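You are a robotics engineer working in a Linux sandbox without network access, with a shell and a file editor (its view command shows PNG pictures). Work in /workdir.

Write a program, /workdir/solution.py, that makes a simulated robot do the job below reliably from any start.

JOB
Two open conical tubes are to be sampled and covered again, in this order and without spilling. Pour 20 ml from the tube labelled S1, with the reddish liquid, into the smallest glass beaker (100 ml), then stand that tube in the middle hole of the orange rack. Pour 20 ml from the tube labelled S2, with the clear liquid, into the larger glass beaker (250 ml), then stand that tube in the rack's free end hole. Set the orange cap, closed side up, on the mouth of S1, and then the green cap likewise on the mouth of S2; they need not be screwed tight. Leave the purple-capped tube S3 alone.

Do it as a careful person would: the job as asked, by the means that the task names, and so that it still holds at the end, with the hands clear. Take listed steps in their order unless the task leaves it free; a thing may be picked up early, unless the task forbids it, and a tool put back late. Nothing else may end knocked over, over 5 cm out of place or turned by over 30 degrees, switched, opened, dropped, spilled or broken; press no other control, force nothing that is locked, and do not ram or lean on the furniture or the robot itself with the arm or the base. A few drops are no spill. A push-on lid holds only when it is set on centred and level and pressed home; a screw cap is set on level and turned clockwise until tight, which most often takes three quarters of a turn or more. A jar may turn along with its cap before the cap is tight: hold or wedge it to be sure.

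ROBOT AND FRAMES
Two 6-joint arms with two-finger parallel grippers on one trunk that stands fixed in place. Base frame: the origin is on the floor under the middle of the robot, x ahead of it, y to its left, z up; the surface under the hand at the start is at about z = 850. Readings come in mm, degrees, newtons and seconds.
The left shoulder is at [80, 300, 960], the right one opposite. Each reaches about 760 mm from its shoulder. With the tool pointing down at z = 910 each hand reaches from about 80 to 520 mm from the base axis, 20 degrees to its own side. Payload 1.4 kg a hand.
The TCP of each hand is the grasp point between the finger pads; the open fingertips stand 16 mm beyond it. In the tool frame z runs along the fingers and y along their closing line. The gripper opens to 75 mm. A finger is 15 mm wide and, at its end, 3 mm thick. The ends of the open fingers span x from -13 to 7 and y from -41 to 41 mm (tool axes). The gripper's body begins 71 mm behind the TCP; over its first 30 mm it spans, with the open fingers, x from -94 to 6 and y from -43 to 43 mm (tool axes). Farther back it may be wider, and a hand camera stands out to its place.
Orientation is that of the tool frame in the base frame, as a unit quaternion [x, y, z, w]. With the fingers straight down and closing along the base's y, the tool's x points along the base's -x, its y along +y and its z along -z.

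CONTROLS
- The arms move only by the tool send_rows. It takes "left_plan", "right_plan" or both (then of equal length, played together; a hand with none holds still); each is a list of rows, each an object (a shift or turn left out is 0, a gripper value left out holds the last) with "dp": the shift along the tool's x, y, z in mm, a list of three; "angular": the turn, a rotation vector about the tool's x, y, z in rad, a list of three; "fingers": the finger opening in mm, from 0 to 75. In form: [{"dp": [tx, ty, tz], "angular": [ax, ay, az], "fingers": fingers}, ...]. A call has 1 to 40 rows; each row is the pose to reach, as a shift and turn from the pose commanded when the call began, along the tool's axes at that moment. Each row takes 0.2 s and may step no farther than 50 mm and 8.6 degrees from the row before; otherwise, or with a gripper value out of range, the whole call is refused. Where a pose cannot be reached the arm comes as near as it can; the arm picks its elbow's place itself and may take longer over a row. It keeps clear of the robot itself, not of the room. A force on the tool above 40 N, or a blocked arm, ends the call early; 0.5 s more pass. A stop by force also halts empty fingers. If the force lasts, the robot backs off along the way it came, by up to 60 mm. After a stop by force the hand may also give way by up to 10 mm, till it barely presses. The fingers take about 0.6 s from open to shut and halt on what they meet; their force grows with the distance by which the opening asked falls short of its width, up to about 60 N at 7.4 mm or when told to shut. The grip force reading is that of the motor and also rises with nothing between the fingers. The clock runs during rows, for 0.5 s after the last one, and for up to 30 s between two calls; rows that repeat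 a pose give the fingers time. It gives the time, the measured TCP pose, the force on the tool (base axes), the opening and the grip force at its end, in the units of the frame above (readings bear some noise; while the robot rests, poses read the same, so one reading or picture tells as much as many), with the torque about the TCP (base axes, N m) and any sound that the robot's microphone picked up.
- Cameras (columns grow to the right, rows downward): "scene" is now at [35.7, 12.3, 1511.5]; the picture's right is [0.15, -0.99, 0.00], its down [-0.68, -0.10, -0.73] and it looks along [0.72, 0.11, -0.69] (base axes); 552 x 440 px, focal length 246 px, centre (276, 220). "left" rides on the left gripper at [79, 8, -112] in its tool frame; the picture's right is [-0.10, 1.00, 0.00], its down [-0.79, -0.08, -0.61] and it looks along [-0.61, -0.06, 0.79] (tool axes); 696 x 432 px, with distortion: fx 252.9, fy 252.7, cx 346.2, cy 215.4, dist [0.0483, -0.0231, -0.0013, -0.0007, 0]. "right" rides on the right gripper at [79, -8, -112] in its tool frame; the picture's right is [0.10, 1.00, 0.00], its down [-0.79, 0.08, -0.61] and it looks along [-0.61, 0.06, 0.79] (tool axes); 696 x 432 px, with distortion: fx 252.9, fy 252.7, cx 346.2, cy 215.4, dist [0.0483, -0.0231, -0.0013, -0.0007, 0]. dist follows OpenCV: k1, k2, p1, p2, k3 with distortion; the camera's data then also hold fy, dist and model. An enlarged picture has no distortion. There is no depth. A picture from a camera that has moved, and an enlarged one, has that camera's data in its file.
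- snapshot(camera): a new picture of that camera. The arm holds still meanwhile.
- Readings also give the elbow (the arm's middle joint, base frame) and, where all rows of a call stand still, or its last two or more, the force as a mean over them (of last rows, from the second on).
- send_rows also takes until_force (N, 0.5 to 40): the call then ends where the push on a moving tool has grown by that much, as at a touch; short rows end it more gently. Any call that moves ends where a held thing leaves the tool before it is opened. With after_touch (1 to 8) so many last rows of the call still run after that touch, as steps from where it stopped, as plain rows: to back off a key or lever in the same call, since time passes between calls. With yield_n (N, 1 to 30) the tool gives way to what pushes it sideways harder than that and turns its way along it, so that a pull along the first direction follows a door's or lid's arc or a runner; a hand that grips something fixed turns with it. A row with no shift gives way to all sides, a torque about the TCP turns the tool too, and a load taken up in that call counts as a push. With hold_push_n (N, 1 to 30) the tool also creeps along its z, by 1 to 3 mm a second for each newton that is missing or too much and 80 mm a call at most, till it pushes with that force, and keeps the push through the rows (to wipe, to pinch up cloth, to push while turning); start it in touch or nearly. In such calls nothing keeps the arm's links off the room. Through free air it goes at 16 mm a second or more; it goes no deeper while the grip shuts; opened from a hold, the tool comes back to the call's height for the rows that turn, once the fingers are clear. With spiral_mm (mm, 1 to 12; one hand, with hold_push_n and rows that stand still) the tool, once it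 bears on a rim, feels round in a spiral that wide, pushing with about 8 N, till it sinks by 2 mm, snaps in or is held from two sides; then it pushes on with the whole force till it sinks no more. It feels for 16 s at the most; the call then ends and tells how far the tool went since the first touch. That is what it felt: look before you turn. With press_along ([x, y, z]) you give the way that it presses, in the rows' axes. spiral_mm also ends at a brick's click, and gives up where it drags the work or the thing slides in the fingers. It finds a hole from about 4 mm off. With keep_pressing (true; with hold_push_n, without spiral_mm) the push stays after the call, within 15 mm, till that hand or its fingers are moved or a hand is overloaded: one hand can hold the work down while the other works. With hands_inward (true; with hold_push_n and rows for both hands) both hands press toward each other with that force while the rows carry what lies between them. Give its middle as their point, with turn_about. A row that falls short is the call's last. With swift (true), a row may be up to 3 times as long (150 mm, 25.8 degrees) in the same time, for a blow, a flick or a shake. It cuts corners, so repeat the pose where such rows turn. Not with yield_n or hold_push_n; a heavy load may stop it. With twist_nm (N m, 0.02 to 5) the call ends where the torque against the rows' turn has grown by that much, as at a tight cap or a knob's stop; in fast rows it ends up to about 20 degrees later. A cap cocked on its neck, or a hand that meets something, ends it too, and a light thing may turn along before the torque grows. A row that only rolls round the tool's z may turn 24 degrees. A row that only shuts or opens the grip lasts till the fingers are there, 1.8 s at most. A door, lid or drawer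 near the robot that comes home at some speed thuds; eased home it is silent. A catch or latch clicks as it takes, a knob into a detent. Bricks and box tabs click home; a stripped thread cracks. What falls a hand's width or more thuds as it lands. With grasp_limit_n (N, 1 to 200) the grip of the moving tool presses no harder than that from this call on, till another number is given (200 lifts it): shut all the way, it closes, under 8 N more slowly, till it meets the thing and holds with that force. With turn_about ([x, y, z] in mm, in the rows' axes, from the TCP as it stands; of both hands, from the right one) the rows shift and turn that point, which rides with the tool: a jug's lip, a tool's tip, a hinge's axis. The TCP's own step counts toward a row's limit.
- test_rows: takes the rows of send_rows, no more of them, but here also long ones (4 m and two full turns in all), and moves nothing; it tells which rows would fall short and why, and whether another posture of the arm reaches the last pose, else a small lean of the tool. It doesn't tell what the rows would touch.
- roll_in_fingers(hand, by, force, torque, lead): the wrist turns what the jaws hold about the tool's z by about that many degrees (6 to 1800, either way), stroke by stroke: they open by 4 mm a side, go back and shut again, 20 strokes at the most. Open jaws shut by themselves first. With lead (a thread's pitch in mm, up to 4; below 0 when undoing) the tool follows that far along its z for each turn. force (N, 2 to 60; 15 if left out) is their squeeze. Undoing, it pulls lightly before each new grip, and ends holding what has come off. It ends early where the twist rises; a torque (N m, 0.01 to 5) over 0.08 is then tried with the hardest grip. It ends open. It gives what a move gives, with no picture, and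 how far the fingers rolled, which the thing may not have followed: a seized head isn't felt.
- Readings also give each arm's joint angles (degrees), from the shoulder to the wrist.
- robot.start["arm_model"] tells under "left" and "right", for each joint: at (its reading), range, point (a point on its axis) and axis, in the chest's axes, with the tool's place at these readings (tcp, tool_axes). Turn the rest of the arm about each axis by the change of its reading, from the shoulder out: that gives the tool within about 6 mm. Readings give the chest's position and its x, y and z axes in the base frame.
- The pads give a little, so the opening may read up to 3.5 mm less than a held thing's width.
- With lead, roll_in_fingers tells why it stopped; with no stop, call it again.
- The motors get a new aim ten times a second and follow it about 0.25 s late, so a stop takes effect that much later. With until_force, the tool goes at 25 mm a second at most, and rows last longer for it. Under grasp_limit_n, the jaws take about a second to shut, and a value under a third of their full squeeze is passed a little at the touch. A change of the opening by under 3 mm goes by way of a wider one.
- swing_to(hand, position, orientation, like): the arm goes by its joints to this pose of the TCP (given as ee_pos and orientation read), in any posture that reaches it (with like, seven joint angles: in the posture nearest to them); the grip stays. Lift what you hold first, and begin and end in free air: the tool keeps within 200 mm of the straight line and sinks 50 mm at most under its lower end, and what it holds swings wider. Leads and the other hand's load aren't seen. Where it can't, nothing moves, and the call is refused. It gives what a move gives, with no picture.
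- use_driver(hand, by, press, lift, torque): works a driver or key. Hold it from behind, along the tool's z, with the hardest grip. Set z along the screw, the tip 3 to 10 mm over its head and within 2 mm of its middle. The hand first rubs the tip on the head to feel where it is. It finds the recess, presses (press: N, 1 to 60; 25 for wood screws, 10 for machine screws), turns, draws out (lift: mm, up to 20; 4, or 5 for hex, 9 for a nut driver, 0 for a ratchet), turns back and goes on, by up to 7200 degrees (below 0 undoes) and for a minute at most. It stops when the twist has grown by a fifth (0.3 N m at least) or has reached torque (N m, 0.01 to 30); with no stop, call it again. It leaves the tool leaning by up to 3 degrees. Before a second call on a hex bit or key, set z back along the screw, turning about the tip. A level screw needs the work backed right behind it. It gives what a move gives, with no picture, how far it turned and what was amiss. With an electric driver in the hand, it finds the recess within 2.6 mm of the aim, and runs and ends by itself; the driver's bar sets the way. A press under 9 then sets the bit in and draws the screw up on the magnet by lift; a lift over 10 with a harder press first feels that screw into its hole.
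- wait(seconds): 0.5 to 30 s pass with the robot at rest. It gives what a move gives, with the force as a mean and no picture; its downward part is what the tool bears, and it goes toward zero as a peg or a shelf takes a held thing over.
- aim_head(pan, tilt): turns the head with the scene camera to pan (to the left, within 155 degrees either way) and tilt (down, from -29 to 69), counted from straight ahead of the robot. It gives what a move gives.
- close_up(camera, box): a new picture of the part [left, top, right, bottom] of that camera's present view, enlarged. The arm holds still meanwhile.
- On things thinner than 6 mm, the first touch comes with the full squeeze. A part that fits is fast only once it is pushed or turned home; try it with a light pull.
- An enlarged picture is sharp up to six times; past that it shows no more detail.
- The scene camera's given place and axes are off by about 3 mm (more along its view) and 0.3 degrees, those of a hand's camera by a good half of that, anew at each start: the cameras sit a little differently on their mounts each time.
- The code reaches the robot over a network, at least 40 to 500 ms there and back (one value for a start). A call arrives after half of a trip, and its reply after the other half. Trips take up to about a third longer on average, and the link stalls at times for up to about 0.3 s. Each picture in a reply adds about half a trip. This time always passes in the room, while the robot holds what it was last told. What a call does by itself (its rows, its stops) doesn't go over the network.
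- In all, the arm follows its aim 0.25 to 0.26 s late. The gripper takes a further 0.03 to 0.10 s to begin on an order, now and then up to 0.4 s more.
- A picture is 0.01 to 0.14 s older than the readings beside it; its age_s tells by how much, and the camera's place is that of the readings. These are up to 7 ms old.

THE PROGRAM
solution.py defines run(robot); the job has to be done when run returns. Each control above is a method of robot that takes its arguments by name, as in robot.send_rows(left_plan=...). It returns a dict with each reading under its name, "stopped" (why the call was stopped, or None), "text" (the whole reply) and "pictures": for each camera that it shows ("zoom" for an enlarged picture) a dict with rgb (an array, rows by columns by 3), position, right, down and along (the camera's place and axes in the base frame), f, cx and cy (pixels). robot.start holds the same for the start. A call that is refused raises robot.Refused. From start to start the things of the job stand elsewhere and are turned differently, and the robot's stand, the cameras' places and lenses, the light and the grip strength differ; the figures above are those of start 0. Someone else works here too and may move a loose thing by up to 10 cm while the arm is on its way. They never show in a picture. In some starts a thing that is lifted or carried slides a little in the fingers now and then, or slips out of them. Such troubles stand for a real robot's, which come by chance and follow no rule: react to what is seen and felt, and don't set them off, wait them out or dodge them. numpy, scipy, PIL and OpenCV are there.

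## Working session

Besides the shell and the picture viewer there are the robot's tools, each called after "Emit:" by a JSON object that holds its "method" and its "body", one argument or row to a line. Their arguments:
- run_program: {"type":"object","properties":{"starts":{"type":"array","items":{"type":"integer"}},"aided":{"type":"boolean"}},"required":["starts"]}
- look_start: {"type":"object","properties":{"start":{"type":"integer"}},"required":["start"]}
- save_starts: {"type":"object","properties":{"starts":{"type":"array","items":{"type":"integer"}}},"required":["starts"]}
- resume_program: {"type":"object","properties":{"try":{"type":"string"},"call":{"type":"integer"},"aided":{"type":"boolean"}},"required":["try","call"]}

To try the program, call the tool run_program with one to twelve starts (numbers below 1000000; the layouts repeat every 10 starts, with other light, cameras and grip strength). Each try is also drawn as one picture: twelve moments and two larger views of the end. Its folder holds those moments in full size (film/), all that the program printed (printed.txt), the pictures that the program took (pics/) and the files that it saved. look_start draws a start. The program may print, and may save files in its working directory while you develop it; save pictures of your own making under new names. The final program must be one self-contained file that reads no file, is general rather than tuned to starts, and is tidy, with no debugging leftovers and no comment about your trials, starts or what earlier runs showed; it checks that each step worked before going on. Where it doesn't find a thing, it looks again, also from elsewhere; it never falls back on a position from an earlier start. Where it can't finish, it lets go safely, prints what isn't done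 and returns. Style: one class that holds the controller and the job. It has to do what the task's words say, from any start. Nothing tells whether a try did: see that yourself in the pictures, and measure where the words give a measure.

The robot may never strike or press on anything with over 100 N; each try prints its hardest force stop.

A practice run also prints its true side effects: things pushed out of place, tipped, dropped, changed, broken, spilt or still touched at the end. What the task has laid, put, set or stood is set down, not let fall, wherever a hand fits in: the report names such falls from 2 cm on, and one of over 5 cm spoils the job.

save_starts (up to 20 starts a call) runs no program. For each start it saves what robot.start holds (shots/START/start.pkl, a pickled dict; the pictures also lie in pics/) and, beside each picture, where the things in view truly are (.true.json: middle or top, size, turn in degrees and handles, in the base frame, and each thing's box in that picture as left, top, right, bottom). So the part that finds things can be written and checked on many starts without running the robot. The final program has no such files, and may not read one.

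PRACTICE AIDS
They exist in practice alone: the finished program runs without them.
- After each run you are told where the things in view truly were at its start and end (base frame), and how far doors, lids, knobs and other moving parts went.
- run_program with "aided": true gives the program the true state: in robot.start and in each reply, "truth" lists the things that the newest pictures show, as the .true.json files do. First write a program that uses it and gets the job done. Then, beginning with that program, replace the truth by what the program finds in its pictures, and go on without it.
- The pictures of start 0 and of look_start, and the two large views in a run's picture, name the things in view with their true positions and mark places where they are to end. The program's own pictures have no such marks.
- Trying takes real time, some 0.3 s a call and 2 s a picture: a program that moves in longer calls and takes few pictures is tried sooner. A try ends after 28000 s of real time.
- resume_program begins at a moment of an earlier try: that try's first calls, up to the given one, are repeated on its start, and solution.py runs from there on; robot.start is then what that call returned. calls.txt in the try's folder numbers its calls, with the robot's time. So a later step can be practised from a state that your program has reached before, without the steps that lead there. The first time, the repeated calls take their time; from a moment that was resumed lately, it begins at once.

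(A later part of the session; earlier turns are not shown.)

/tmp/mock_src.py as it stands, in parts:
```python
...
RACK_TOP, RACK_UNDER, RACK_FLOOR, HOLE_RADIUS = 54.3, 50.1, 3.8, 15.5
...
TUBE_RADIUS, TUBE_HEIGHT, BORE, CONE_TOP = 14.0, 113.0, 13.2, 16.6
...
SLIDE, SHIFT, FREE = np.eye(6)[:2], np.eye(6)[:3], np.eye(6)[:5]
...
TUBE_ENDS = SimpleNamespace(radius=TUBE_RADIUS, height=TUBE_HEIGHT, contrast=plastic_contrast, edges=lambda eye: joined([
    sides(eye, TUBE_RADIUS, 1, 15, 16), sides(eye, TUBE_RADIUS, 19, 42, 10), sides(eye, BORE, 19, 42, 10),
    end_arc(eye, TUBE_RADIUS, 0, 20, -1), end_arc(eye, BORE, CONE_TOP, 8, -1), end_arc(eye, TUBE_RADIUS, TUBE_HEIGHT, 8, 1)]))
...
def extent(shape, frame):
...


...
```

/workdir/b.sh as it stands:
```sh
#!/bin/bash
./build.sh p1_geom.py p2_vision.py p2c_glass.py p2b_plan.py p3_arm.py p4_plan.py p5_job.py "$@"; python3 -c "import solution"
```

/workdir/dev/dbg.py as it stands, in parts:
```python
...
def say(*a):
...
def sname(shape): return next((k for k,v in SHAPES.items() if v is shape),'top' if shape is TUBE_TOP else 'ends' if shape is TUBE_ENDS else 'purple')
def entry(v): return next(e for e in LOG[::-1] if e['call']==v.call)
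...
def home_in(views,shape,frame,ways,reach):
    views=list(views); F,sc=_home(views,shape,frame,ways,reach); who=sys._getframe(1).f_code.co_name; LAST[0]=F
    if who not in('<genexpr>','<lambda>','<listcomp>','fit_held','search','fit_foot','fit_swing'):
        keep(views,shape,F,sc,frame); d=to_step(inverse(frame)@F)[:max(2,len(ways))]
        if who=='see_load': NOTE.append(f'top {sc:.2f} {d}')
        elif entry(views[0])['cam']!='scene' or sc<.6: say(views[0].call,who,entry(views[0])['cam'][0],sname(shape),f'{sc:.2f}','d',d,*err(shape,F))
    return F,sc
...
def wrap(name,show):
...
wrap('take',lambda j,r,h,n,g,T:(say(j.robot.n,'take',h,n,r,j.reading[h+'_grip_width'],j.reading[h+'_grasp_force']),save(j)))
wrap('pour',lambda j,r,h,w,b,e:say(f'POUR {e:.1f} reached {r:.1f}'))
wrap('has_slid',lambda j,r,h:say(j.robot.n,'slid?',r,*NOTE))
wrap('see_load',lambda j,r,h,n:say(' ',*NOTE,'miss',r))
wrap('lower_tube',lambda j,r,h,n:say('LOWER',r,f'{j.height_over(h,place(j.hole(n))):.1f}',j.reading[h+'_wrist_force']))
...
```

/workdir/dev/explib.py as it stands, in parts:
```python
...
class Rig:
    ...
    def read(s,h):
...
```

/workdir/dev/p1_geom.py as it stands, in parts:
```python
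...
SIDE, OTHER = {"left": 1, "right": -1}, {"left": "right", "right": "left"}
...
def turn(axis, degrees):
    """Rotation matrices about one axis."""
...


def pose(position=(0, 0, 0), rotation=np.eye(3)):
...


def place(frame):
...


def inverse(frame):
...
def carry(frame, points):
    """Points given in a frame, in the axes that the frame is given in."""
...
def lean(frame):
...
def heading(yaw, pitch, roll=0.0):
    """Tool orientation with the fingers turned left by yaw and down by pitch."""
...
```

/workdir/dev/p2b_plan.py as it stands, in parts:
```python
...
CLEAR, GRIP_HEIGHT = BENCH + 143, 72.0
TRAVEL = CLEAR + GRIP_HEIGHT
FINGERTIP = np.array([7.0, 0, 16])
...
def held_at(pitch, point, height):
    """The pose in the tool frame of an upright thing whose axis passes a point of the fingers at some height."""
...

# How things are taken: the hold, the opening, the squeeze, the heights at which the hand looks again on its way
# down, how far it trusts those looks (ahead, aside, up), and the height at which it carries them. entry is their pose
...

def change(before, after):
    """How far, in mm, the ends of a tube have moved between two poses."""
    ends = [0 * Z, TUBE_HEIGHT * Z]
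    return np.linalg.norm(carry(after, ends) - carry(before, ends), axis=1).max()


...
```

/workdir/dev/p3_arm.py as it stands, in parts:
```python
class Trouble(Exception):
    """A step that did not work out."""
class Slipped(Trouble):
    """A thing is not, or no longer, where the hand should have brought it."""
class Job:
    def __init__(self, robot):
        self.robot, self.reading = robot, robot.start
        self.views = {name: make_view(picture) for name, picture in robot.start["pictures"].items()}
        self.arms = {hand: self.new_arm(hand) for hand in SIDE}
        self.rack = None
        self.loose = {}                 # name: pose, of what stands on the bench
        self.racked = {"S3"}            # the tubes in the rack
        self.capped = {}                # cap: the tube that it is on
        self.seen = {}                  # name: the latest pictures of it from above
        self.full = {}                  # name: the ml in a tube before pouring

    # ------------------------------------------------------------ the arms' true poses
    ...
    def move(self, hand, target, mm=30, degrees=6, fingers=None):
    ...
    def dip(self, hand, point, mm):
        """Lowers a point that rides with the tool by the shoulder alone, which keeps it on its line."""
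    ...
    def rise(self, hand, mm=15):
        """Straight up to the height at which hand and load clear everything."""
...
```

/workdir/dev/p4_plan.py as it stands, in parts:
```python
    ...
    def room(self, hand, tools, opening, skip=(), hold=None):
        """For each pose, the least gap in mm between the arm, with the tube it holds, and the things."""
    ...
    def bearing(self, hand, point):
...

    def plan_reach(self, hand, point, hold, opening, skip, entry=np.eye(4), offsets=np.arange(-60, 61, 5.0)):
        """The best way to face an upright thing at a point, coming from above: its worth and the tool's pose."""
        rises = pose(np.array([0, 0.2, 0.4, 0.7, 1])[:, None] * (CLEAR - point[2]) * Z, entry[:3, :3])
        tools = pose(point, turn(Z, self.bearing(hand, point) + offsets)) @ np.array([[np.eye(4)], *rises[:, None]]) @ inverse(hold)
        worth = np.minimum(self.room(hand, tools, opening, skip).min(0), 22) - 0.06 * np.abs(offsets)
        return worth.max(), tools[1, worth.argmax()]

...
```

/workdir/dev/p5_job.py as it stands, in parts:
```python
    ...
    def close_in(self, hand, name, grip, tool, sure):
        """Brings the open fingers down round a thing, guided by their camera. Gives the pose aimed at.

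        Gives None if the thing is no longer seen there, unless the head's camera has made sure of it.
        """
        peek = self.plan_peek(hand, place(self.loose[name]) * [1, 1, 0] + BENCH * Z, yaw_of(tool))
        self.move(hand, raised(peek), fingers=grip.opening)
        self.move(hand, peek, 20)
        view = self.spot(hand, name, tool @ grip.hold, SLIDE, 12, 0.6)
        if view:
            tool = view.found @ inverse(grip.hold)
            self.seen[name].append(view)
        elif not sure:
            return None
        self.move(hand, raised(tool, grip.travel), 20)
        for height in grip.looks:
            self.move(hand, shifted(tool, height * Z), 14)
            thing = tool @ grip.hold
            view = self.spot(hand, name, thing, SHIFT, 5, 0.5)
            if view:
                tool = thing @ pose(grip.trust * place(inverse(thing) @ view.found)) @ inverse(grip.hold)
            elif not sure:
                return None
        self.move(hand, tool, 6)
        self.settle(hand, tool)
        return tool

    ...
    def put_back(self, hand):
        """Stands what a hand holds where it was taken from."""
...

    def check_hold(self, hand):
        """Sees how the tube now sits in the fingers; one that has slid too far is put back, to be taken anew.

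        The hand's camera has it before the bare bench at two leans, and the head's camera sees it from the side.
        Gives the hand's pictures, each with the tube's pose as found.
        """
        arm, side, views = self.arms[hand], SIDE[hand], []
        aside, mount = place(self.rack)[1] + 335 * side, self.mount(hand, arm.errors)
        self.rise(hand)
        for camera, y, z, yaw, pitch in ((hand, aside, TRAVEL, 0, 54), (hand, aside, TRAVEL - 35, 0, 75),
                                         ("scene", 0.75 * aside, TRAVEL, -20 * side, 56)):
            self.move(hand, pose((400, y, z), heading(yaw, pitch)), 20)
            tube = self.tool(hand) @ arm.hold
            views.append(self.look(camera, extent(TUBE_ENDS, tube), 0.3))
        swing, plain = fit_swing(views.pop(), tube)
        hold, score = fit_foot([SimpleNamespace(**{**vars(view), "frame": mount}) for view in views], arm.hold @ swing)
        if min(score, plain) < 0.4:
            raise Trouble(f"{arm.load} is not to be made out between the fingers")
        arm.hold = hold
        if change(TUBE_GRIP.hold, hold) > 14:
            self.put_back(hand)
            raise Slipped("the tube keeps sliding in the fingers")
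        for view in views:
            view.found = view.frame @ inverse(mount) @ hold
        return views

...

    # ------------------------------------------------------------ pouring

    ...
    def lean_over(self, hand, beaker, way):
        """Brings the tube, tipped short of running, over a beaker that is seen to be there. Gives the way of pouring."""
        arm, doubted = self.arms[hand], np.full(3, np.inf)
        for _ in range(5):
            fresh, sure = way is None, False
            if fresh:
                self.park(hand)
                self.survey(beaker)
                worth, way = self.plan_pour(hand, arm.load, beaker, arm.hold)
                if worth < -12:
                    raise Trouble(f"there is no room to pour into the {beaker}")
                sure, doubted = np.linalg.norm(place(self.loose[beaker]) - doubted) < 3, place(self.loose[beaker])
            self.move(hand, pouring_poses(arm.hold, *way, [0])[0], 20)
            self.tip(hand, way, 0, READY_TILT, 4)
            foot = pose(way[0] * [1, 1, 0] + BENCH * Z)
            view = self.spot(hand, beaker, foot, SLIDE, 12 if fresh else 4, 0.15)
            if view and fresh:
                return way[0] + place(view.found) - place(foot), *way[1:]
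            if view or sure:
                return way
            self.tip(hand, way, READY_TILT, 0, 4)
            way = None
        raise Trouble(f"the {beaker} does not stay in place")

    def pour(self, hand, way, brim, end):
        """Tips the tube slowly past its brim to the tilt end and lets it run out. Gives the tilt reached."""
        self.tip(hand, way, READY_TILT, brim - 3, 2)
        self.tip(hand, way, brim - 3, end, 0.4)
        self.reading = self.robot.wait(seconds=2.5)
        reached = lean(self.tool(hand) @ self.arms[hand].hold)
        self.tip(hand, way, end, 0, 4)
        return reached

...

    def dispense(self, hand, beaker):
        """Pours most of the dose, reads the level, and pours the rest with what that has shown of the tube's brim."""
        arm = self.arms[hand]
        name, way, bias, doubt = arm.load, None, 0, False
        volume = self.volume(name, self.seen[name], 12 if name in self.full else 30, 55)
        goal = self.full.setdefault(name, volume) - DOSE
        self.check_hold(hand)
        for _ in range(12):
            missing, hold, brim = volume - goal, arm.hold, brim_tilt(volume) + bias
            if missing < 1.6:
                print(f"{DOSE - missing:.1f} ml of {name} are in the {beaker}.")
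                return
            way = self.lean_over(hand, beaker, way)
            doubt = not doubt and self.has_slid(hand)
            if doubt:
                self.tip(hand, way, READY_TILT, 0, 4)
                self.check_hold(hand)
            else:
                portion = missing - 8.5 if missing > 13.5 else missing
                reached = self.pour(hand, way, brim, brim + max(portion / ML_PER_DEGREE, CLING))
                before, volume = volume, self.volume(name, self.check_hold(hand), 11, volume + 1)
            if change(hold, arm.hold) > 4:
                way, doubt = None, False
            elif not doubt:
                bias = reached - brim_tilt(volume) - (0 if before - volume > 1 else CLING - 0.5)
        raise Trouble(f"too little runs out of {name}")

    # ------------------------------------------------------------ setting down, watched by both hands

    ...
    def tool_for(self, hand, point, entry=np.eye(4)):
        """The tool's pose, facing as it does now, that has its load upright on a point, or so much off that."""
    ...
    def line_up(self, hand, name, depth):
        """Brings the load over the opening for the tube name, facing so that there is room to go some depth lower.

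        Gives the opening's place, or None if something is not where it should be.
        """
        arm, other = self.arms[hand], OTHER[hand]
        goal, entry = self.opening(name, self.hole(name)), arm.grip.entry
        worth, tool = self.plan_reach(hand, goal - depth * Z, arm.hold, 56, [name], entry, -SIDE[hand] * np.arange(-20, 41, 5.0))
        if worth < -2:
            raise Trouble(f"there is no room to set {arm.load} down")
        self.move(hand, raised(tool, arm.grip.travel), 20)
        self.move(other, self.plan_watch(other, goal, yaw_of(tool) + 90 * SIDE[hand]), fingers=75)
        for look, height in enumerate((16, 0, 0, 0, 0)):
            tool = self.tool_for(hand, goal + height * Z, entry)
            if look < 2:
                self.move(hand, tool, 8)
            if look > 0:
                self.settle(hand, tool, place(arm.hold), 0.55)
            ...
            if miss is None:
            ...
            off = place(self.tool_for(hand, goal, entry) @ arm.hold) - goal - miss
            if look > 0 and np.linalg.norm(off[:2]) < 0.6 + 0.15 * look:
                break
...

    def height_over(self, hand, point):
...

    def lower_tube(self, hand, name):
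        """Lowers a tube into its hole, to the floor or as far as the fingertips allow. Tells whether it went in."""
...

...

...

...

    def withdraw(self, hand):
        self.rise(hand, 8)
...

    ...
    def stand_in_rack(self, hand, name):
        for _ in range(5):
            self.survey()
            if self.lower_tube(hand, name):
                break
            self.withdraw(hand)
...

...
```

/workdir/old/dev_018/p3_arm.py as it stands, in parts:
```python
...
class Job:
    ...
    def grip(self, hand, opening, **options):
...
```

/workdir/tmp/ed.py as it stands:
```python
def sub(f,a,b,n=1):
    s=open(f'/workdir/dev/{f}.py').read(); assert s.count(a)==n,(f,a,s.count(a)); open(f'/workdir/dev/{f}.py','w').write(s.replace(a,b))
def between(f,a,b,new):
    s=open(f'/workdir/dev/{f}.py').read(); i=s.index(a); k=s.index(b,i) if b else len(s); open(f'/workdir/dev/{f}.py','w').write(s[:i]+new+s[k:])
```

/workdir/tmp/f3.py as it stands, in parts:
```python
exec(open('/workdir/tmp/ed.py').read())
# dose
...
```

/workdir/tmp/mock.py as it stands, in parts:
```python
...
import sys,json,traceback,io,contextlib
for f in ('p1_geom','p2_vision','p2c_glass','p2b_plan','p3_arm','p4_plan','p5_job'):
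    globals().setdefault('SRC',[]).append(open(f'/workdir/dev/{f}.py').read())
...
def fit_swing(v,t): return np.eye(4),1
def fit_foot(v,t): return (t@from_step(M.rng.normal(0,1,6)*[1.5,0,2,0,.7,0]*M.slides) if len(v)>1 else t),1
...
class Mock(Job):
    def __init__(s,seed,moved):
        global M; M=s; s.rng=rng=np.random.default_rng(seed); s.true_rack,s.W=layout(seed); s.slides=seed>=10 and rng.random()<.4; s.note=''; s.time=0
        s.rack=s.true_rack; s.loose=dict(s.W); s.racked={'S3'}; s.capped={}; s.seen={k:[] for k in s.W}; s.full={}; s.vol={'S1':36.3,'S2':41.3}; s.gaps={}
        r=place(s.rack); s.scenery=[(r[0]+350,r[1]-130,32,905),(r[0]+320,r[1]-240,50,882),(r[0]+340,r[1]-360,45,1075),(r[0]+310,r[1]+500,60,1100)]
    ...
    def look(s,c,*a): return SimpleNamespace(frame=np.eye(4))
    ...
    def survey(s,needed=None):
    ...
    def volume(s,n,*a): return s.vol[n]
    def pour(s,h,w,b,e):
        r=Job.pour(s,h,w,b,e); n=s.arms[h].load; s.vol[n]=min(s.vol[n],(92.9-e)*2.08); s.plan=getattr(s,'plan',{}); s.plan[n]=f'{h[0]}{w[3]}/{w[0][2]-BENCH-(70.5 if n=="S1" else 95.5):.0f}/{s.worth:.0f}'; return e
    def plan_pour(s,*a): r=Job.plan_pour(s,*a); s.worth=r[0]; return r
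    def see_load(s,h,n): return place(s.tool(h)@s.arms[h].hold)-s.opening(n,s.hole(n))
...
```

```bash
cd /workdir && cp -r dev old/dev_027 && cat > tmp/f4.py <<'EOF'
exec(open('/workdir/tmp/ed.py').read())
between('p2b_plan','# How things are taken','def change(','''# How things are taken: the hold, the opening, the squeeze, the ways in which they are searched from above, the heights
# at which the hand looks again on its way down, how far it trusts those looks (ahead, aside, up), and the height at
# which it carries them. entry is their pose over the opening that they are set in or on: the fit is close, so they
# come with one edge low, which hooks the rim; they are level again when they have sunk by sink.
TUBE_GRIP = SimpleNamespace(hold=held_at(28, (-3, 0, 0), GRIP_HEIGHT), opening=70, force=55, ways=SLIDE, looks=(0,),
                            trust=np.array([0.25, 1, 0.25]), travel=TRAVEL, entry=pose((-2.2, 0, 6), turn(Y, 8)), sink=9)
CAP_GRIP = SimpleNamespace(hold=held_at(58, (4.9, 0, 17.3), 2.2), opening=64, force=15, ways=SHIFT, looks=(25, 6),
                           trust=np.ones(3), travel=CLEAR + 20, entry=pose((-2.6, 0, 7), turn(Y, -10)), sink=5)

# Pouring. The liquid clings to the lip, so it only starts to run some way past the tilt at which it stops.
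DOSE, ML_PER_MM, ML_PER_DEGREE, CLING = 20.0, np.pi * BORE ** 2 / 1000, 2.3, 1.4
READY_TILT = 56


def brim_tilt(volume):
    """The tilt at which a tube stops running with so many ml left in it."""
    return 91.2 - volume / ML_PER_DEGREE


''')
sub('p5_job','tool @ grip.hold, SLIDE, 12, 0.6)','tool @ grip.hold, grip.ways, 12, 0.6)')
between('p4_plan','    def plan_reach','    def plan_pour','''    def plan_reach(self, hand, point, hold, opening, skip, entry=np.eye(4), depth=0, offsets=np.arange(-60, 61, 5.0)):
        """The best way to face a thing that comes down to a point, tilted as in entry, and goes on upright by some depth.

        Gives its worth and the tool's pose at the point.
        """
        way = np.concatenate([pose(np.linspace(0, CLEAR - point[2], 6)[:, None] * Z, entry[:3, :3]),
                              pose(np.linspace(0, -depth, 3)[:, None] * Z)])
        tools = pose(point, turn(Z, self.bearing(hand, point) + offsets)) @ way[:, None] @ inverse(hold)
        worth = np.minimum(self.room(hand, tools, opening, skip).min(0), 22) - 0.06 * np.abs(offsets)
        return worth.max(), tools[0, worth.argmax()]

''')
between('p5_job','    def check_hold','    # ------------------------------------------------------------ pouring','''    def take_anew(self, hand, mm):
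        """Puts a tube back, to be picked up again, if it has slid in the fingers by more than so much."""
        if change(TUBE_GRIP.hold, self.arms[hand].hold) > mm:
            self.put_back(hand)
            raise Slipped("the tube keeps sliding in the fingers")

    def check_hold(self, hand):
        """Sees how the tube now sits in the fingers. Gives the hand's pictures, each with the tube's pose as found.

        The hand's camera has it before the bare bench at two leans, and the head's camera sees it from the side.
        """
        arm, side, views = self.arms[hand], SIDE[hand], []
        aside, mount = place(self.rack)[1] + 335 * side, self.mount(hand, arm.errors)
        self.rise(hand)
        for camera, y, z, yaw, pitch in ((hand, aside, TRAVEL, 0, 54), (hand, aside, TRAVEL - 35, 0, 75),
                                         ("scene", 0.75 * aside, TRAVEL, -20 * side, 56)):
            self.move(hand, pose((400, y, z), heading(yaw, pitch)), 20)
            tube = self.tool(hand) @ arm.hold
            views.append(self.look(camera, extent(TUBE_ENDS, tube), 0.3))
        swing, plain = fit_swing(views.pop(), tube)
        hold, score = fit_foot([SimpleNamespace(**{**vars(view), "frame": mount}) for view in views], arm.hold @ swing)
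        if min(score, plain) < 0.4:
            raise Trouble(f"{arm.load} is not to be made out between the fingers")
        arm.hold = hold
        for view in views:
            view.found = view.frame @ inverse(mount) @ hold
        return views

''')
sub('p5_job','''                if worth < -12:
                    raise Trouble(f"there is no room to pour''','''                self.take_anew(hand, 16 if worth > 4 else 5)
                if worth < -12:
                    raise Trouble(f"there is no room to pour''')
sub('p5_job','''lets it run out. Gives the tilt reached."""''','''lets it run out. Gives the tool's pose there."""''')
sub('p5_job','''reached = lean(self.tool(hand) @ self.arms[hand].hold)''','''reached = self.tool(hand)''')
between('p5_job','    def dispense','    # ------------------------------------------------------------ setting down','''    def dispense(self, hand, beaker):
        """Pours part of the dose, reads the level, and pours the rest with what that has shown of the tube's brim."""
        arm = self.arms[hand]
        name, way, bias = arm.load, None, 0
        if name not in self.full:
            self.full[name] = self.left[name] = self.volume(name, self.seen[name], 30, 55)
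        self.check_hold(hand)
        for _ in range(8):
            before, hold = self.left[name], arm.hold
            missing, brim = DOSE - (self.full[name] - before), brim_tilt(before) + bias
            if missing < 1.8:
                print(f"{DOSE - missing:.1f} ml of {name} are in the {beaker}.")
                return
            way = self.lean_over(hand, beaker, way)
            portion = missing - 8.5 if missing > 13.5 else missing
            tool = self.pour(hand, way, brim, brim + max(portion / ML_PER_DEGREE, CLING))
            self.left[name] = self.volume(name, self.check_hold(hand), 11, before + 1)
            # A tube that has swung in the fingers ran out at a tilt between those that its two holds give.
            least, most = sorted(lean(tool @ held) - brim_tilt(self.left[name]) for held in (hold, arm.hold))
            bias = np.clip(bias, least, most) if before - self.left[name] > 1 else max(bias, least - CLING + 0.6)
            if change(hold, arm.hold) > 4:
                way = None
        raise Trouble(f"too little runs out of {name}")

''')
sub('p3_arm','''        self.full = {}                  # name: the ml in a tube before pouring
''','''        self.full, self.left = {}, {}   # name: the ml in a tube before pouring, and now
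''')
sub('p5_job','''self.plan_reach(hand, goal - depth * Z, arm.hold, 56, [name], entry, -SIDE''','''self.plan_reach(hand, goal, arm.hold, 56, [name], entry, depth, -SIDE''')
sub('p5_job','enumerate((16, 0, 0, 0, 0))','enumerate((23, 0, 0, 0, 0))')
sub('p5_job','< 0.6 + 0.15 * look','< 0.7 + 0.15 * look')
between('p5_job','    def lower_tube','    def withdraw','''    def hook(self, hand, opening):
        """Dips the tilted load's low edge past the rim of an opening, draws it into line, and levels it."""
        arm = self.arms[hand]
        self.dip(hand, place(arm.hold), self.height_over(hand, opening) + 0.4 * arm.grip.sink)
        self.move(hand, self.tool_for(hand, opening, pose((0.7, 0, -0.4 * arm.grip.sink), arm.grip.entry[:3, :3])), 0.7)
        self.move(hand, self.tool_for(hand, opening - arm.grip.sink * Z), 1, 1.5)

    def lower_tube(self, hand, name):
        """Lowers a tube into its hole, to the floor or as far as the fingertips allow. Tells whether it went in."""
        def depth():
            return min(RACK_TOP - RACK_FLOOR + 1, carry(inverse(self.arms[hand].hold), FINGERTIP)[2] - 1.5)

        hole = self.line_up(hand, name, depth() - 3)
        if hole is None:
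            return False
        self.hook(hand, hole)
        if self.height_over(hand, hole) > -4:
            return False
        self.move(hand, self.tool_for(hand, hole - depth() * Z), 5)
        return self.height_over(hand, hole) < 5 - depth()

    def lower_cap(self, hand, name):
        """Lowers a cap over a tube's rim. Tells whether it is seen to have gone on."""
        for _ in range(4):
            mouth = self.line_up(hand, name, 3)
            if mouth is None:
                return False
            self.hook(hand, mouth)
            miss = self.see_load(hand, name)
            if self.height_over(hand, mouth) < -1 if miss is None else miss[2] < -0.7:
                return True
            self.rise(hand, 5)
        return False

''')
sub('p5_job','''            self.survey()
            if self.lower_tube''','''            self.survey()
            self.take_anew(hand, 16)
            if self.lower_tube''')
sub('dbg',"""wrap('has_slid',lambda j,r,h:say(j.robot.n,'slid?',r,*NOTE))\n""","")
sub('dbg',"reached {r:.1f}","reached {lean(r@j.arms[[k for k in SIDE if j.arms[k].load][0]].hold):.1f}")
sub('dbg',"elif entry(views[0])['cam']!='scene' or sc<.6:","elif (entry(views[0])['cam']!='scene' and who!='inspect' and 'beaker' not in sname(shape)) or sc<.3 or np.abs(d[:2]).max()>6:")
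EOF
python3 tmp/f4.py; sed -i 's/s.full={};/s.full={}; s.left={};/; s/min(s.vol\[n\],(92.9-e)\*2.08)/min(s.vol[n],(91.2-e)*2.3)/; s/{s.worth:.0f}.; return e/{s.worth:.0f}'"'"'; return r/' tmp/mock.py; ./b.sh dbg.py; time python3 tmp/mock.py 0 30 0 q | tail -12
```

```text
bad 0
real	1m19.803s
user	1m17.288s
sys	0m1.413s
```

Emit:
{"method": "run_program", "body": {
  "starts": [46,48,49,50],
  "aided": true
}}

```text
start 46: the program ran to its end; ended at 336 s after 197 calls; force stops 0; side effects: none; picture: runs/028_start46/film.png
truly, at the start (base frame, mm): sample tube middle [483.0, -123.0, 906.0], turned -26.0 degrees; beaker middle [631.0, -116.0, 886.0], turned -65.0 degrees; tube rack hole 3 top [430.0, 50.0, 854.0], turned -90.0 degrees; sample tube middle [530.0, 113.0, 906.0], turned 170.0 degrees; beaker middle [658.0, 185.0, 898.0], turned 34.0 degrees; tube rack hole 1 top [430.0, 134.0, 854.0], turned -90.0 degrees; tube cap middle [460.0, 230.0, 856.0], turned -90.0 degrees; tube cap middle [480.0, 300.0, 856.0], turned -90.0 degrees; tube rack middle [430.0, 50.0, 877.0], turned -90.0 degrees; sample tube middle [430.0, -34.0, 910.0], turned -90.0 degrees; tube cap middle [430.0, -34.0, 964.0], turned -90.0 degrees; tip drawer middle [575.0, 550.0, 716.0], slid to 0.0 (shut 0.0, open 380.0); sponge middle [750.0, -190.0, 866.0]; lab cleaner bottle trigger middle [743.0, -295.0, 1030.0], turned to -0.0 degrees (shut 0.0, open 20.0); lab cleaner bottle middle [770.0, -310.0, 962.0], turned -30.0 degrees; pipette stand middle [740.0, 550.0, 959.0], turned -90.0 degrees
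truly, at the end (base frame, mm): sample tube middle [432.0, 51.0, 910.0], turned -20.0 degrees; beaker middle [631.0, -116.0, 886.0], turned -65.0 degrees; tube rack hole 3 top [431.0, 50.0, 854.0], turned -90.0 degrees; sample tube middle [531.0, 110.0, 906.0], turned 177.0 degrees; beaker middle [658.0, 185.0, 898.0], turned 34.0 degrees; tube rack hole 1 top [431.0, 134.0, 854.0], turned -90.0 degrees; tube cap middle [460.0, 230.0, 856.0], turned -90.0 degrees; tube cap middle [480.0, 300.0, 856.0], turned -90.0 degrees; tube cap middle [431.0, -34.0, 964.0], turned -90.0 degrees; sample tube middle [431.0, -34.0, 910.0], turned -90.0 degrees; tube rack middle [431.0, 50.0, 877.0], turned -90.0 degrees; lab cleaner bottle trigger middle [743.0, -295.0, 1030.0], turned to -0.0 degrees (shut 0.0, open 20.0); pipette plunger middle [740.0, 550.0, 1096.0], slid to -0.0 (shut 0.0, open 14.0); hand pipette middle [740.0, 550.0, 985.0], turned -90.0 degrees; lab cleaner bottle middle [770.0, -310.0, 962.0], turned -30.0 degrees
truly, parts that move: tip drawer slides from 0 (shut) to 380 (open) mm: 0 at the start, 0 to 0 on the way, 0 at the end; lab cleaner bottle trigger turns from 0 (shut) to 20 (open) degrees: -0 at the start, -0 to -0 on the way, -0 at the end; dial turns from 0 (shut) to 355 (open) degrees: 0 at the start, 0 to 0 on the way, 0 at the end; pipette plunger slides from 0 (shut) to 14 (open) mm: -0 at the start, -0 to -0 on the way, -0 at the end; heater switch turns from 0 (shut) to 24 (open) degrees: -0 at the start, -0 to -0 on the way, -0 at the end; vortex switch turns from 0 (shut) to 24 (open) degrees: -0 at the start, -0 to -0 on the way, -0 at the end; vortex speed dial turns from 0 (shut) to 120 (open) degrees: 0 at the start, 0 to 0 on the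 way, 0 at the end
34 calib left 6 [  0.6  -0.7  -0.1  -0.5  -0.8  -0.1 -15.8  -7.5  -1.6   3.8  -0.6  -1.8  -0.4  -0.    0. ]
58 calib right 6 [-1.1 -0.2  0.2  1.6 -2.5 -1.4 -4.9 -1.  -1.2  4.1 -1.1 -1.9 -0.3  0.1  0.1]
69 48 spot r S1 0.72 d [-3.7 -0.5] err [-11.8  -3.9   0.5] 0
75 51 spot r S1 0.64 d [ 1.6  2.3 -1.8] err [-11.3  -1.2  -1.3] 0
86 57 take right S1 True 27.2 55.6
86 LEVEL [40, 48] 66.3 0.40 67.1 66.3
94 59 HOLD 0.83 [-0.1  0.2 -2.1 -0.1] swing 0.73
97 pour plan 15 [ 621.  -117.5  958.5] 18 -56
119 tipped 79.8 [-10.8  -0.7  -1.9] 81
124 POUR 80.4 reached 79.8
133 79 HOLD 0.85 [ 0.5  0.5 -2.1 -0.5] swing 0.70
133 LEVEL [79, 81] 48.6 0.34 48.8 48.4
152 tipped 83.7 [-10.3   0.4  -2.4] 85
157 POUR 84.1 reached 83.7
166 93 HOLD 0.85 [ 0.3  0.6 -2.1 -0.5] swing 0.76
166 LEVEL [93, 95] 30.0 0.37 30.2 29.5
19.9 ml of S1 are in the small beaker.
178   106 S1 0.66 d [-2.7  0.1  0.9  0.5  0.4] lean 8.2 miss [-3.   0.8 29.5]
186   115 S1 0.62 d [-0.1 -0.  -0.3 -0.3  0.4] lean 7.8 miss [-0.4 -1.9  4.5]
189   121 S1 0.63 d [ 0.2 -0.1  0.6  0.1 -0.5] lean 7.4 miss [-2.2 -0.6  7.2]
202 LOWER True 2.5 [0.3, 0.4, 1.5]
218 134 find_rack (154, 0.73) [ 1.2  0.4 -0.  -0.  -0.  -0.2]
232 INSPECT S1 [ 1.7 -0.4 -9. ] 2.0
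239 150 spot l S2 0.72 d [-0.8  1. ] err [-9.4 -1.2  0.5] 0
245 153 spot l S2 0.63 d [-1.1 -0.3  0.9] err [-10.4  -0.7   1.4] 0
257 159 take left S2 True 27.0 55.4
257 LEVEL [147, 150] 75.3 0.61 75.4 74.9
266 161 HOLD 0.73 [-0.  -0.6  1.4 -1.6] swing 0.79
268 pour plan 14 [646.9 181.7 983.5] -11 -48
290 tipped 77.7 [-11.9   2.5   2.5] 76
295 POUR 78.3 reached 77.7
304 182 HOLD 0.72 [ 2.5 -0.7  1.1 -4.7] swing 0.82
304 LEVEL [182, 184] 67.0 0.35 67.0 66.9
309 TROUBLE a pose is out of the left arm's reach
Stopped: a pose is out of the left arm's reach. Not done: pour 20 ml from S2 into the large beaker; stand S2 in the free end hole; set the orange cap on S1; set the green cap on S2.
336 calls 197

start 48: the program ran to its end; ended at 642 s after 373 calls; force stops 0; side effects: none; picture: runs/028_start48/film.png
truly, at the start (base frame, mm): sample tube middle [606.0, -105.0, 906.0], turned -58.0 degrees; beaker middle [518.0, -110.0, 886.0], turned 108.0 degrees; tube rack hole 3 top [430.0, 50.0, 854.0], turned -90.0 degrees; sample tube middle [545.0, 182.0, 906.0], turned 98.0 degrees; beaker middle [537.0, 71.0, 898.0], turned 24.0 degrees; tube rack hole 1 top [430.0, 134.0, 854.0], turned -90.0 degrees; tube cap middle [460.0, 230.0, 856.0], turned -90.0 degrees; tube cap middle [480.0, 300.0, 856.0], turned -90.0 degrees; tube rack middle [430.0, 50.0, 877.0], turned -90.0 degrees; sample tube middle [430.0, -34.0, 910.0], turned -90.0 degrees; tube cap middle [430.0, -34.0, 964.0], turned -90.0 degrees; tip drawer middle [575.0, 550.0, 716.0], slid to 0.0 (shut 0.0, open 380.0); sponge middle [750.0, -190.0, 866.0]; lab cleaner bottle trigger middle [743.0, -295.0, 1030.0], turned to -0.0 degrees (shut 0.0, open 20.0); lab cleaner bottle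 middle [770.0, -310.0, 962.0], turned -30.0 degrees; pipette stand middle [740.0, 550.0, 959.0], turned -90.0 degrees
truly, at the end (base frame, mm): sample tube middle [437.0, 52.0, 910.0], turned -60.0 degrees; beaker middle [518.0, -110.0, 886.0], turned 108.0 degrees; tube rack hole 3 top [438.0, 50.0, 854.0], turned -91.0 degrees; sample tube middle [442.0, 134.0, 910.0], turned 88.0 degrees; beaker middle [537.0, 71.0, 898.0], turned 24.0 degrees; tube rack hole 1 top [440.0, 134.0, 854.0], turned -91.0 degrees; tube cap middle [437.0, 52.0, 968.0], turned -59.0 degrees; tube cap middle [442.0, 134.0, 968.0], turned -114.0 degrees; tube cap middle [435.0, -34.0, 964.0], turned -91.0 degrees; tube rack middle [438.0, 50.0, 877.0], turned -91.0 degrees; sample tube middle [435.0, -34.0, 910.0], turned -91.0 degrees; lab cleaner bottle trigger middle [743.0, -295.0, 1030.0], turned to -0.0 degrees (shut 0.0, open 20.0); pipette plunger middle [740.0, 550.0, 1096.0], slid to -0.0 (shut 0.0, open 14.0); hand pipette middle [740.0, 550.0, 985.0], turned -90.0 degrees; lab cleaner bottle middle [770.0, -310.0, 962.0], turned -30.0 degrees
truly, parts that move: tip drawer slides from 0 (shut) to 380 (open) mm: 0 at the start, 0 to 0 on the way, 0 at the end; lab cleaner bottle trigger turns from 0 (shut) to 20 (open) degrees: -0 at the start, -0 to -0 on the way, -0 at the end; dial turns from 0 (shut) to 355 (open) degrees: 0 at the start, 0 to 0 on the way, 0 at the end; pipette plunger slides from 0 (shut) to 14 (open) mm: -0 at the start, -0 to -0 on the way, -0 at the end; vortex switch turns from 0 (shut) to 24 (open) degrees: -0 at the start, -0 to -0 on the way, -0 at the end; vortex speed dial turns from 0 (shut) to 120 (open) degrees: 0 at the start, 0 to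 0 on the way, 0 at the end; heater switch turns from 0 (shut) to 24 (open) degrees: -0 at the start, -0 to -0 on the way, -0 at the end; tube drawer slides from 0 (shut) to 380 (open) mm: 0 at the start, 0 to 0 on the way, 0 at the end
2  0.5] 0
261 151 spot l S2 0.72 d [-1.6 -0.7  0.5] err [-3.   7.8  1. ] 0
273 157 take left S2 True 26.6 56.9
273 LEVEL [145, 148] 75.8 0.73 76.5 75.3
283 159 HOLD 0.78 [-1.5 -0.2  0.6  0. ] swing 0.82
286 pour plan 14 [537.3  77.4 983.5] -25 -48
308 tipped 78.3 [-0.6  8.8  2.9] 78
314 POUR 78.2 reached 78.3
324 179 HOLD 0.80 [-1.7 -0.2  0.6 -0. ] swing 0.82
324 LEVEL [179, 181] 56.2 0.42 56.1 56.2
344 tipped 82.3 [-0.1  9.5  2.3] 82
349 POUR 82.3 reached 82.3
359 193 HOLD 0.80 [-1.6 -0.2  0.6  0.2] swing 0.82
359 LEVEL [193, 195] 43.2 0.79 43.2 43.0
378 tipped 83.5 [-0.4  8.8  2.4] 83
383 POUR 83.7 reached 83.5
393 207 HOLD 0.82 [-1.7 -0.2  0.5  0.2] swing 0.84
393 LEVEL [207, 209] 36.0 0.78 36.0 36.1
21.8 ml of S2 are in the large beaker.
406   220 S2 0.66 d [-1.7  0.3 -0.6  0.2  0. ] lean 7.7 miss [-0.1 -0.1 26.6]
412   227 S2 0.71 d [ 2.1 -0.2  0.3  0.1 -1. ] lean 7.4 miss [-1.2  0.8  6.7]
425 LOWER True 0.9 [-0.5, 0.6, 2.6]
458 INSPECT S2 [ 1.6 -0.2 -3.8] 1.8
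466 256 spot l orange cap 0.82 d [-0.6 -1.9 -1.2] err [-1.   7.3 -1.5] 0
471 259 spot l orange cap 0.83 d [-0.7 -1.   0.9] err [-2.2  7.6 -0.5] 0
473 261 spot l orange cap 0.82 d [ 0.4 -0.5  0.3] err [-2.5  7.1 -0.3] 0
487 267 take left orange cap True 34.1 13.4
495   272 orange 0.65 d [-0.7 -0.1  2.9  0.4  0.5] lean 9.4 top 0.94 [0.3 1. ] miss [-4.5  1.  31.4]
503   281 orange 0.65 d [ 0.2 -0.1  0.  -0.4 -0.2] lean 10.3 top 0.90 [0.2 0.9] miss [-1.7  0.5  7. ]
516   294 orange 0.67 d [ 0.   0.1 -0.1  0.3  0.1] lean 10.0 top 0.90 [0.4 0.9] miss [-1.8  1.7  6.2]
525   301 orange 0.68 d [ 0.1 -0.1 -0.5  0.4  3. ] lean 2.3 top 0.81 [-0.3 -1.1] miss [-0.4 -0.5 -3. ]
525 CAP True
541 310 find_rack (150, 0.7) [ 3.3 -0.2  0.   0.   0.   0.3]
557 INSPECT S1 [-2.4  2.   0.5] 0.4
565 326 spot l green cap 0.76 d [-3.6 -0.1 -2. ] err [-2.5  7.7 -2.2] 0
569 329 spot l green cap 0.80 d [-0.7 -0.7  1.1] err [-3.2  7.  -1.1] 0
571 331 spot l green cap 0.78 d [-0.4 -0.1  0.5] err [-3.5  6.9 -0.6] 0
584 336 take left green cap True 34.3 14.6
592   341 green  0.47 d [-1.8 -0.3  2.1 -1.9  0.8] lean 8.9 top 0.92 [-0.9  1.1] miss [-4.6  2.4 30.1]
599   349 green  0.52 d [-0.9 -0.2  0.4  0.8  0. ] lean 9.6 top 0.88 [-0.9  1.2] miss [-2.   1.6  6.6]
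608   356 green  0.49 d [ 1.1  0.1 -0.7 -0.6  0.9] lean 0.9 top 0.81 [-0.1 -0.3] miss [-1.4 -0.1 -3.2]
608 CAP True
625 365 find_rack (148, 0.69) [ 2.1  0.1  0.   0.   0.  -1.1]
642 INSPECT S2 [0.2 0.4 0.7] 0.3
Both tubes are sampled, in the rack and covered.
642 calls 373

start 49: the program ran to its end; ended at 670 s after 348 calls; force stops 0; side effects: none; picture: runs/028_start49/film.png
truly, at the start (base frame, mm): sample tube middle [525.0, -283.0, 906.0], turned 69.0 degrees; beaker middle [481.0, -207.0, 886.0], turned -80.0 degrees; tube rack hole 3 top [430.0, 0.0, 854.0], turned -90.0 degrees; sample tube middle [636.0, 156.0, 906.0], turned 80.0 degrees; beaker middle [588.0, 59.0, 898.0], turned 151.0 degrees; tube rack hole 1 top [430.0, 84.0, 854.0], turned -90.0 degrees; tube cap middle [460.0, 180.0, 856.0], turned -90.0 degrees; tube cap middle [480.0, 250.0, 856.0], turned -90.0 degrees; tube rack middle [430.0, 0.0, 877.0], turned -90.0 degrees; tip drawer middle [575.0, 500.0, 716.0], slid to 0.0 (shut 0.0, open 380.0); sample tube middle [430.0, -84.0, 910.0], turned -90.0 degrees; tube cap middle [430.0, -84.0, 964.0], turned -90.0 degrees; pipette stand middle [740.0, 500.0, 959.0], turned -90.0 degrees; hand pipette middle [740.0, 500.0, 985.0], turned -90.0 degrees; tube drawer middle [571.0, 500.0, 539.0], slid to 0.0 (shut 0.0, open 380.0)
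truly, at the end (base frame, mm): sample tube middle [435.0, 1.0, 910.0], turned 19.0 degrees; beaker middle [481.0, -207.0, 886.0], turned -80.0 degrees; tube rack hole 3 top [436.0, -1.0, 854.0], turned -91.0 degrees; sample tube middle [437.0, 83.0, 910.0], turned 83.0 degrees; beaker middle [588.0, 59.0, 898.0], turned 151.0 degrees; tube rack hole 1 top [437.0, 83.0, 854.0], turned -91.0 degrees; tube cap middle [435.0, 1.0, 968.0], turned -64.0 degrees; tube cap middle [437.0, 83.0, 968.0], turned -109.0 degrees; tube cap middle [434.0, -85.0, 964.0], turned -91.0 degrees; sample tube middle [434.0, -85.0, 910.0], turned -91.0 degrees; tube rack middle [436.0, -1.0, 877.0], turned -91.0 degrees; lab cleaner bottle trigger middle [743.0, -345.0, 1030.0], turned to -0.0 degrees (shut 0.0, open 20.0); pipette plunger middle [740.0, 500.0, 1096.0], slid to -0.0 (shut 0.0, open 14.0); hand pipette middle [740.0, 500.0, 985.0], turned -90.0 degrees; tip drawer middle [575.0, 500.0, 716.0], slid to 0.0 (shut 0.0, open 380.0)
truly, parts that move: tip drawer slides from 0 (shut) to 380 (open) mm: 0 at the start, 0 to 0 on the way, 0 at the end; tube drawer slides from 0 (shut) to 380 (open) mm: 0 at the start, 0 to 0 on the way, 0 at the end; lab cleaner bottle trigger turns from 0 (shut) to 20 (open) degrees: -0 at the start, -0 to -0 on the way, -0 at the end; pipette plunger slides from 0 (shut) to 14 (open) mm: -0 at the start, -0 to -0 on the way, -0 at the end; dial turns from 0 (shut) to 355 (open) degrees: 0 at the start, 0 to 0 on the way, 0 at the end; vortex switch turns from 0 (shut) to 24 (open) degrees: -0 at the start, -0 to -0 on the way, -0 at the end; vortex speed dial turns from 0 (shut) to 120 (open) degrees: 0 at the start, 0 to 0 on the way, 0 at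 the end; heater switch turns from 0 (shut) to 24 (open) degrees: -0 at the start, -0 to -0 on the way, -0 at the end
79 INSPECT S1 [ 0.7 -1.5 -5.3] 1.7
289 150 spot l S2 0.70 d [-8.6 -1.1] err [0.5 6.2 0.5] 0
296 153 spot l S2 0.60 d [ 1.5 -0.7 -2.9] err [ 1.3  4.6 -2.4] 0
308 158 take left S2 True 27.4 53.1
308 LEVEL [147, 150] 75.2 0.66 76.1 74.3
319 160 HOLD 0.77 [ 2.5 -0.7 -0.3 -0.8] swing 0.82
323 pour plan 15 [594.1  59.9 983.5] -24 -56
336 173 spot l large beaker 0.39 d [-3.8  6.1] err [ 2.3  7.  -0.2] 0
348 tipped 77.9 [2.7 5.9 1.3] 78
354 POUR 78.3 reached 77.9
365 180 HOLD 0.77 [ 2.6 -0.8 -0.3 -1.1] swing 0.82
365 LEVEL [180, 182] 56.5 0.37 56.5 56.6
386 tipped 81.7 [3.2 6.7 1.7] 82
392 POUR 82.0 reached 81.7
403 194 HOLD 0.78 [ 3.2 -1.  -0.4 -1.5] swing 0.82
403 LEVEL [194, 196] 40.4 0.76 40.5 40.3
19.1 ml of S2 are in the large beaker.
417   207 S2 0.65 d [ 0.3 -0.1 -0.1 -0.1  0.1] lean 8.0 miss [-0.6  0.9 30.3]
424   213 S2 0.71 d [-1.3  0.   0.1  0.1 -0.1] lean 8.8 miss [-1.7  0.7  4.9]
439 LOWER True 0.4 [-0.7, -0.3, 2.9]
475 INSPECT S2 [ 1.5  0.1 -4.9] 1.4
485 242 spot l orange cap 0.80 d [-3.1 -2.6 -1.9] err [ 3.2  3.4 -2.1] 0
491 245 spot l orange cap 0.81 d [-0.4 -2.   0.6] err [ 1.2  3.  -1.5] 0
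493 247 spot l orange cap 0.80 d [ 0.  -0.4 -0.2] err [ 0.8  2.8 -1.7] 0
507 252 take left orange cap True 34.2 14.3
516   257 orange 0.64 d [ 0.6 -1.   2.2  0.5  0.7] lean 8.9 top 0.96 [-0.6  0.6] miss [-1.4 -0.6 33.5]
524   264 orange 0.66 d [ 0.6  0.   0.  -1.1 -0.6] lean 10.5 top 0.92 [-1.   0.2] miss [-1.5  1.4  5.6]
534   271 orange 0.68 d [-0.7 -0.1 -0.1  1.3  2.2] lean 2.4 top 0.84 [-1.2  0. ] miss [-0.6 -0.6 -2.9]
534 CAP True
552 280 find_rack (154, 0.72) [ 3.  -0.3  0.  -0.   0.   0.4]
570 INSPECT S1 [-2.6  1.4  0.4] 0.3
579 296 spot l green cap 0.71 d [-5.3  0.9 -3.7] err [ 1.8  3.5 -3.9] 0
585 299 spot l green cap 0.76 d [-2.  -1.4  2. ] err [-0.3  2.4 -1.9] 0
587 301 spot l green cap 0.73 d [-0.3 -1.2  0.2] err [-0.7  1.3 -1.8] 0
600 306 take left green cap True 34.3 13.7
609   311 green  0.54 d [-0.4 -1.3 -0.2 -1.9  3.2] lean 7.2 top 0.91 [-1.5  0. ] miss [-2.8 -0.4 29.4]
617   318 green  0.53 d [-1.3  0.   0.6  0.4  0.2] lean 9.3 top 0.88 [-1.   0.3] miss [-1.3  1.7  5.9]
622   324 green  0.54 d [ 0.1  0.1 -0.1  0.4  0.2] lean 9.2 top 0.87 [-1.1  0.1] miss [-2.   1.4  7.3]
633   331 green  0.54 d [ 0.4  0.  -0.2 -0.4  1.1] lean 0.5 top 0.81 [-0.5 -0.8] miss [-1.1 -0.2 -3.2]
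633 CAP True
651 340 find_rack (147, 0.7) [ 1.2 -0.   0.   0.   0.  -0.7]
670 INSPECT S2 [-1.9 -0.1  0.8] 0.1
Both tubes are sampled, in the rack and covered.
670 calls 348

start 50: the program ran to its end; ended at 667 s after 350 calls; force stops 0; side effects: none; picture: runs/028_start50/film.png
truly, at the start (base frame, mm): sample tube middle [608.0, -211.0, 906.0], turned -131.0 degrees; beaker middle [658.0, -113.0, 886.0], turned 34.0 degrees; tube rack hole 3 top [430.0, -50.0, 854.0], turned -90.0 degrees; sample tube middle [548.0, 138.0, 906.0], turned -178.0 degrees; beaker middle [541.0, 11.0, 898.0], turned -131.0 degrees; tube rack hole 1 top [430.0, 34.0, 854.0], turned -90.0 degrees; tube cap middle [460.0, 130.0, 856.0], turned -90.0 degrees; tube cap middle [480.0, 200.0, 856.0], turned -90.0 degrees; sample tube middle [430.0, -134.0, 910.0], turned -90.0 degrees; tube cap middle [430.0, -134.0, 964.0], turned -90.0 degrees; tube rack middle [430.0, -50.0, 877.0], turned -90.0 degrees; tip drawer middle [575.0, 450.0, 716.0], slid to 0.0 (shut 0.0, open 380.0); sponge middle [750.0, -290.0, 866.0]; lab cleaner bottle trigger middle [743.0, -395.0, 1030.0], turned to -0.0 degrees (shut 0.0, open 20.0); pipette stand middle [740.0, 450.0, 959.0], turned -90.0 degrees; hand pipette middle [740.0, 450.0, 985.0], turned -90.0 degrees
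truly, at the end (base frame, mm): sample tube middle [432.0, -51.0, 910.0], turned -129.0 degrees; beaker middle [658.0, -113.0, 886.0], turned 34.0 degrees; tube rack hole 3 top [432.0, -50.0, 854.0], turned -91.0 degrees; sample tube middle [432.0, 34.0, 910.0], turned 177.0 degrees; beaker middle [541.0, 11.0, 898.0], turned -131.0 degrees; tube rack hole 1 top [433.0, 34.0, 854.0], turned -91.0 degrees; tube cap middle [432.0, -51.0, 968.0], turned -61.0 degrees; tube cap middle [432.0, 34.0, 968.0], turned -113.0 degrees; tube cap middle [431.0, -135.0, 964.0], turned -91.0 degrees; sample tube middle [431.0, -135.0, 910.0], turned -91.0 degrees; tube rack middle [432.0, -50.0, 877.0], turned -91.0 degrees; lab cleaner bottle trigger middle [743.0, -395.0, 1030.0], turned to -0.0 degrees (shut 0.0, open 20.0); pipette plunger middle [740.0, 450.0, 1096.0], slid to -0.0 (shut 0.0, open 14.0); hand pipette middle [740.0, 450.0, 985.0], turned -90.0 degrees; tip drawer middle [575.0, 450.0, 716.0], slid to 0.0 (shut 0.0, open 380.0); pipette stand middle [740.0, 450.0, 959.0], turned -90.0 degrees
truly, parts that move: tip drawer slides from 0 (shut) to 380 (open) mm: 0 at the start, 0 to 0 on the way, 0 at the end; lab cleaner bottle trigger turns from 0 (shut) to 20 (open) degrees: -0 at the start, -0 to -0 on the way, -0 at the end; dial turns from 0 (shut) to 355 (open) degrees: 0 at the start, 0 to 0 on the way, 0 at the end; pipette plunger slides from 0 (shut) to 14 (open) mm: -0 at the start, -0 to -0 on the way, -0 at the end; heater switch turns from 0 (shut) to 24 (open) degrees: -0 at the start, -0 to -0 on the way, -0 at the end; heater dial turns from 0 (shut) to 140 (open) degrees: 0 at the start, 0 to 0 on the way, 0 at the end; tube drawer slides from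 0 (shut) to 380 (open) mm: 0 at the start, 0 to 0 on the way, 0 at the end
 True 4.1 [-0.7, 0.0, 1.7]
268 138 find_rack (174, 0.82) [-0.4  2.7 -0.  -0.   0.  -0. ]
286 INSPECT S1 [-2.6 -0.4 -5.3] 1.0
295 154 spot l S2 0.74 d [-3.5 -0.8] err [-0.3 -1.4  0.5] 0
302 157 spot l S2 0.60 d [ 5.1 -1.  -3.4] err [ 4.2 -4.  -2.9] 0
314 162 take left S2 True 27.4 59.6
314 LEVEL [151, 154] 75.5 0.61 75.6 75.1
324 164 HOLD 0.76 [-0.5  0.1  1.5 -1.5] swing 0.79
328 pour plan 14 [543.3   8.7 995.5] -31 48
354 tipped 78.1 [ 0.7 -3.1  0.6] 79
359 POUR 78.2 reached 78.1
370 184 HOLD 0.76 [-0.3 -0.1  1.4 -2.7] swing 0.81
370 LEVEL [184, 186] 50.1 0.46 50.3 49.9
390 tipped 80.8 [-0.6 -3.9  1.3] 83
396 POUR 80.8 reached 80.8
407 198 HOLD 0.76 [-2.5 -0.2  1.4 -2.4] swing 0.78
407 LEVEL [198, 200] 36.7 0.73 36.8 36.6
21.2 ml of S2 are in the large beaker.
421   211 S2 0.62 d [ 1.7 -0.2  1.8 -0.4  0.2] lean 7.7 miss [ 1.  -0.8 32.6]
428   217 S2 0.70 d [-1.1 -0.2  0.1 -0.2 -0.5] lean 8.3 miss [-0.9  1.7  5.9]
432   222 S2 0.68 d [ 0.1  0.2  0.   0.2 -0.1] lean 8.5 miss [-2.4  1.4  5.3]
447 LOWER True 1.2 [-1.0, -0.2, 2.0]
482 INSPECT S2 [-0.8 -1.8 -5. ] 1.5
492 251 spot l orange cap 0.79 d [-1.1 -3.1 -1. ] err [ 0.2 -1.4 -1.2] 0
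498 254 spot l orange cap 0.81 d [ 0.6 -0.3  0.6] err [ 0.1 -2.1 -0.6] 0
500 256 spot l orange cap 0.80 d [-0.  -0.2  0. ] err [-0.1 -2.1 -0.6] 0
514 261 take left orange cap True 34.4 16.2
522   266 orange 0.59 d [0.5 0.  3.9 0.  0.6] lean 8.8 top 0.94 [-3.7  0.3] miss [ 0.7  0.5 31.5]
528   272 orange 0.66 d [ 0.2  0.1  0.1 -0.3 -0.2] lean 10.5 top 0.90 [-3.9  0.2] miss [-1.9  2.3  6.7]
539   279 orange 0.67 d [ 0.1 -0.1 -0.2  0.6  1.5] lean 1.2 top 0.81 [-2.4 -0.7] miss [-0.5 -0.3 -3.1]
539 CAP True
556 288 find_rack (151, 0.72) [ 1.3 -1.3 -0.  -0.   0.   0.1]
574 INSPECT S1 [-3.1 -0.5  0.5] 0.3
584 304 spot l green cap 0.74 d [-4.2  0.4 -1.1] err [-0.2  0.1 -1.3] 0
590 307 spot l green cap 0.77 d [-0.2 -1.4  0.6] err [-0.7 -1.3 -0.7] 0
592 309 spot l green cap 0.75 d [ 0.1 -0.8 -0.1] err [-0.8 -2.1 -0.8] 0
606 314 take left green cap True 34.2 15.2
614   319 green  0.54 d [-1.5  0.   2.5 -0.9  0.7] lean 8.8 top 0.89 [-3.2 -0.8] miss [-2.2  5.  29.8]
621   326 green  0.55 d [-0.5  0.   0.3  0.  -0.1] lean 10.1 top 0.86 [-3.2 -0.5] miss [-1.7  1.5  6.8]
632   333 green  0.54 d [-0.2  0.1 -0.2  0.5  1.6] lean 1.0 top 0.80 [-3.9 -1.2] miss [-0.6  0.1 -2.9]
632 CAP True
650 342 find_rack (144, 0.69) [ 1.3 -0.6 -0.   0.   0.  -0.8]
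667 INSPECT S2 [-3.4  0.7  0.7] 0.4
Both tubes are sampled, in the rack and covered.
667 calls 350
```

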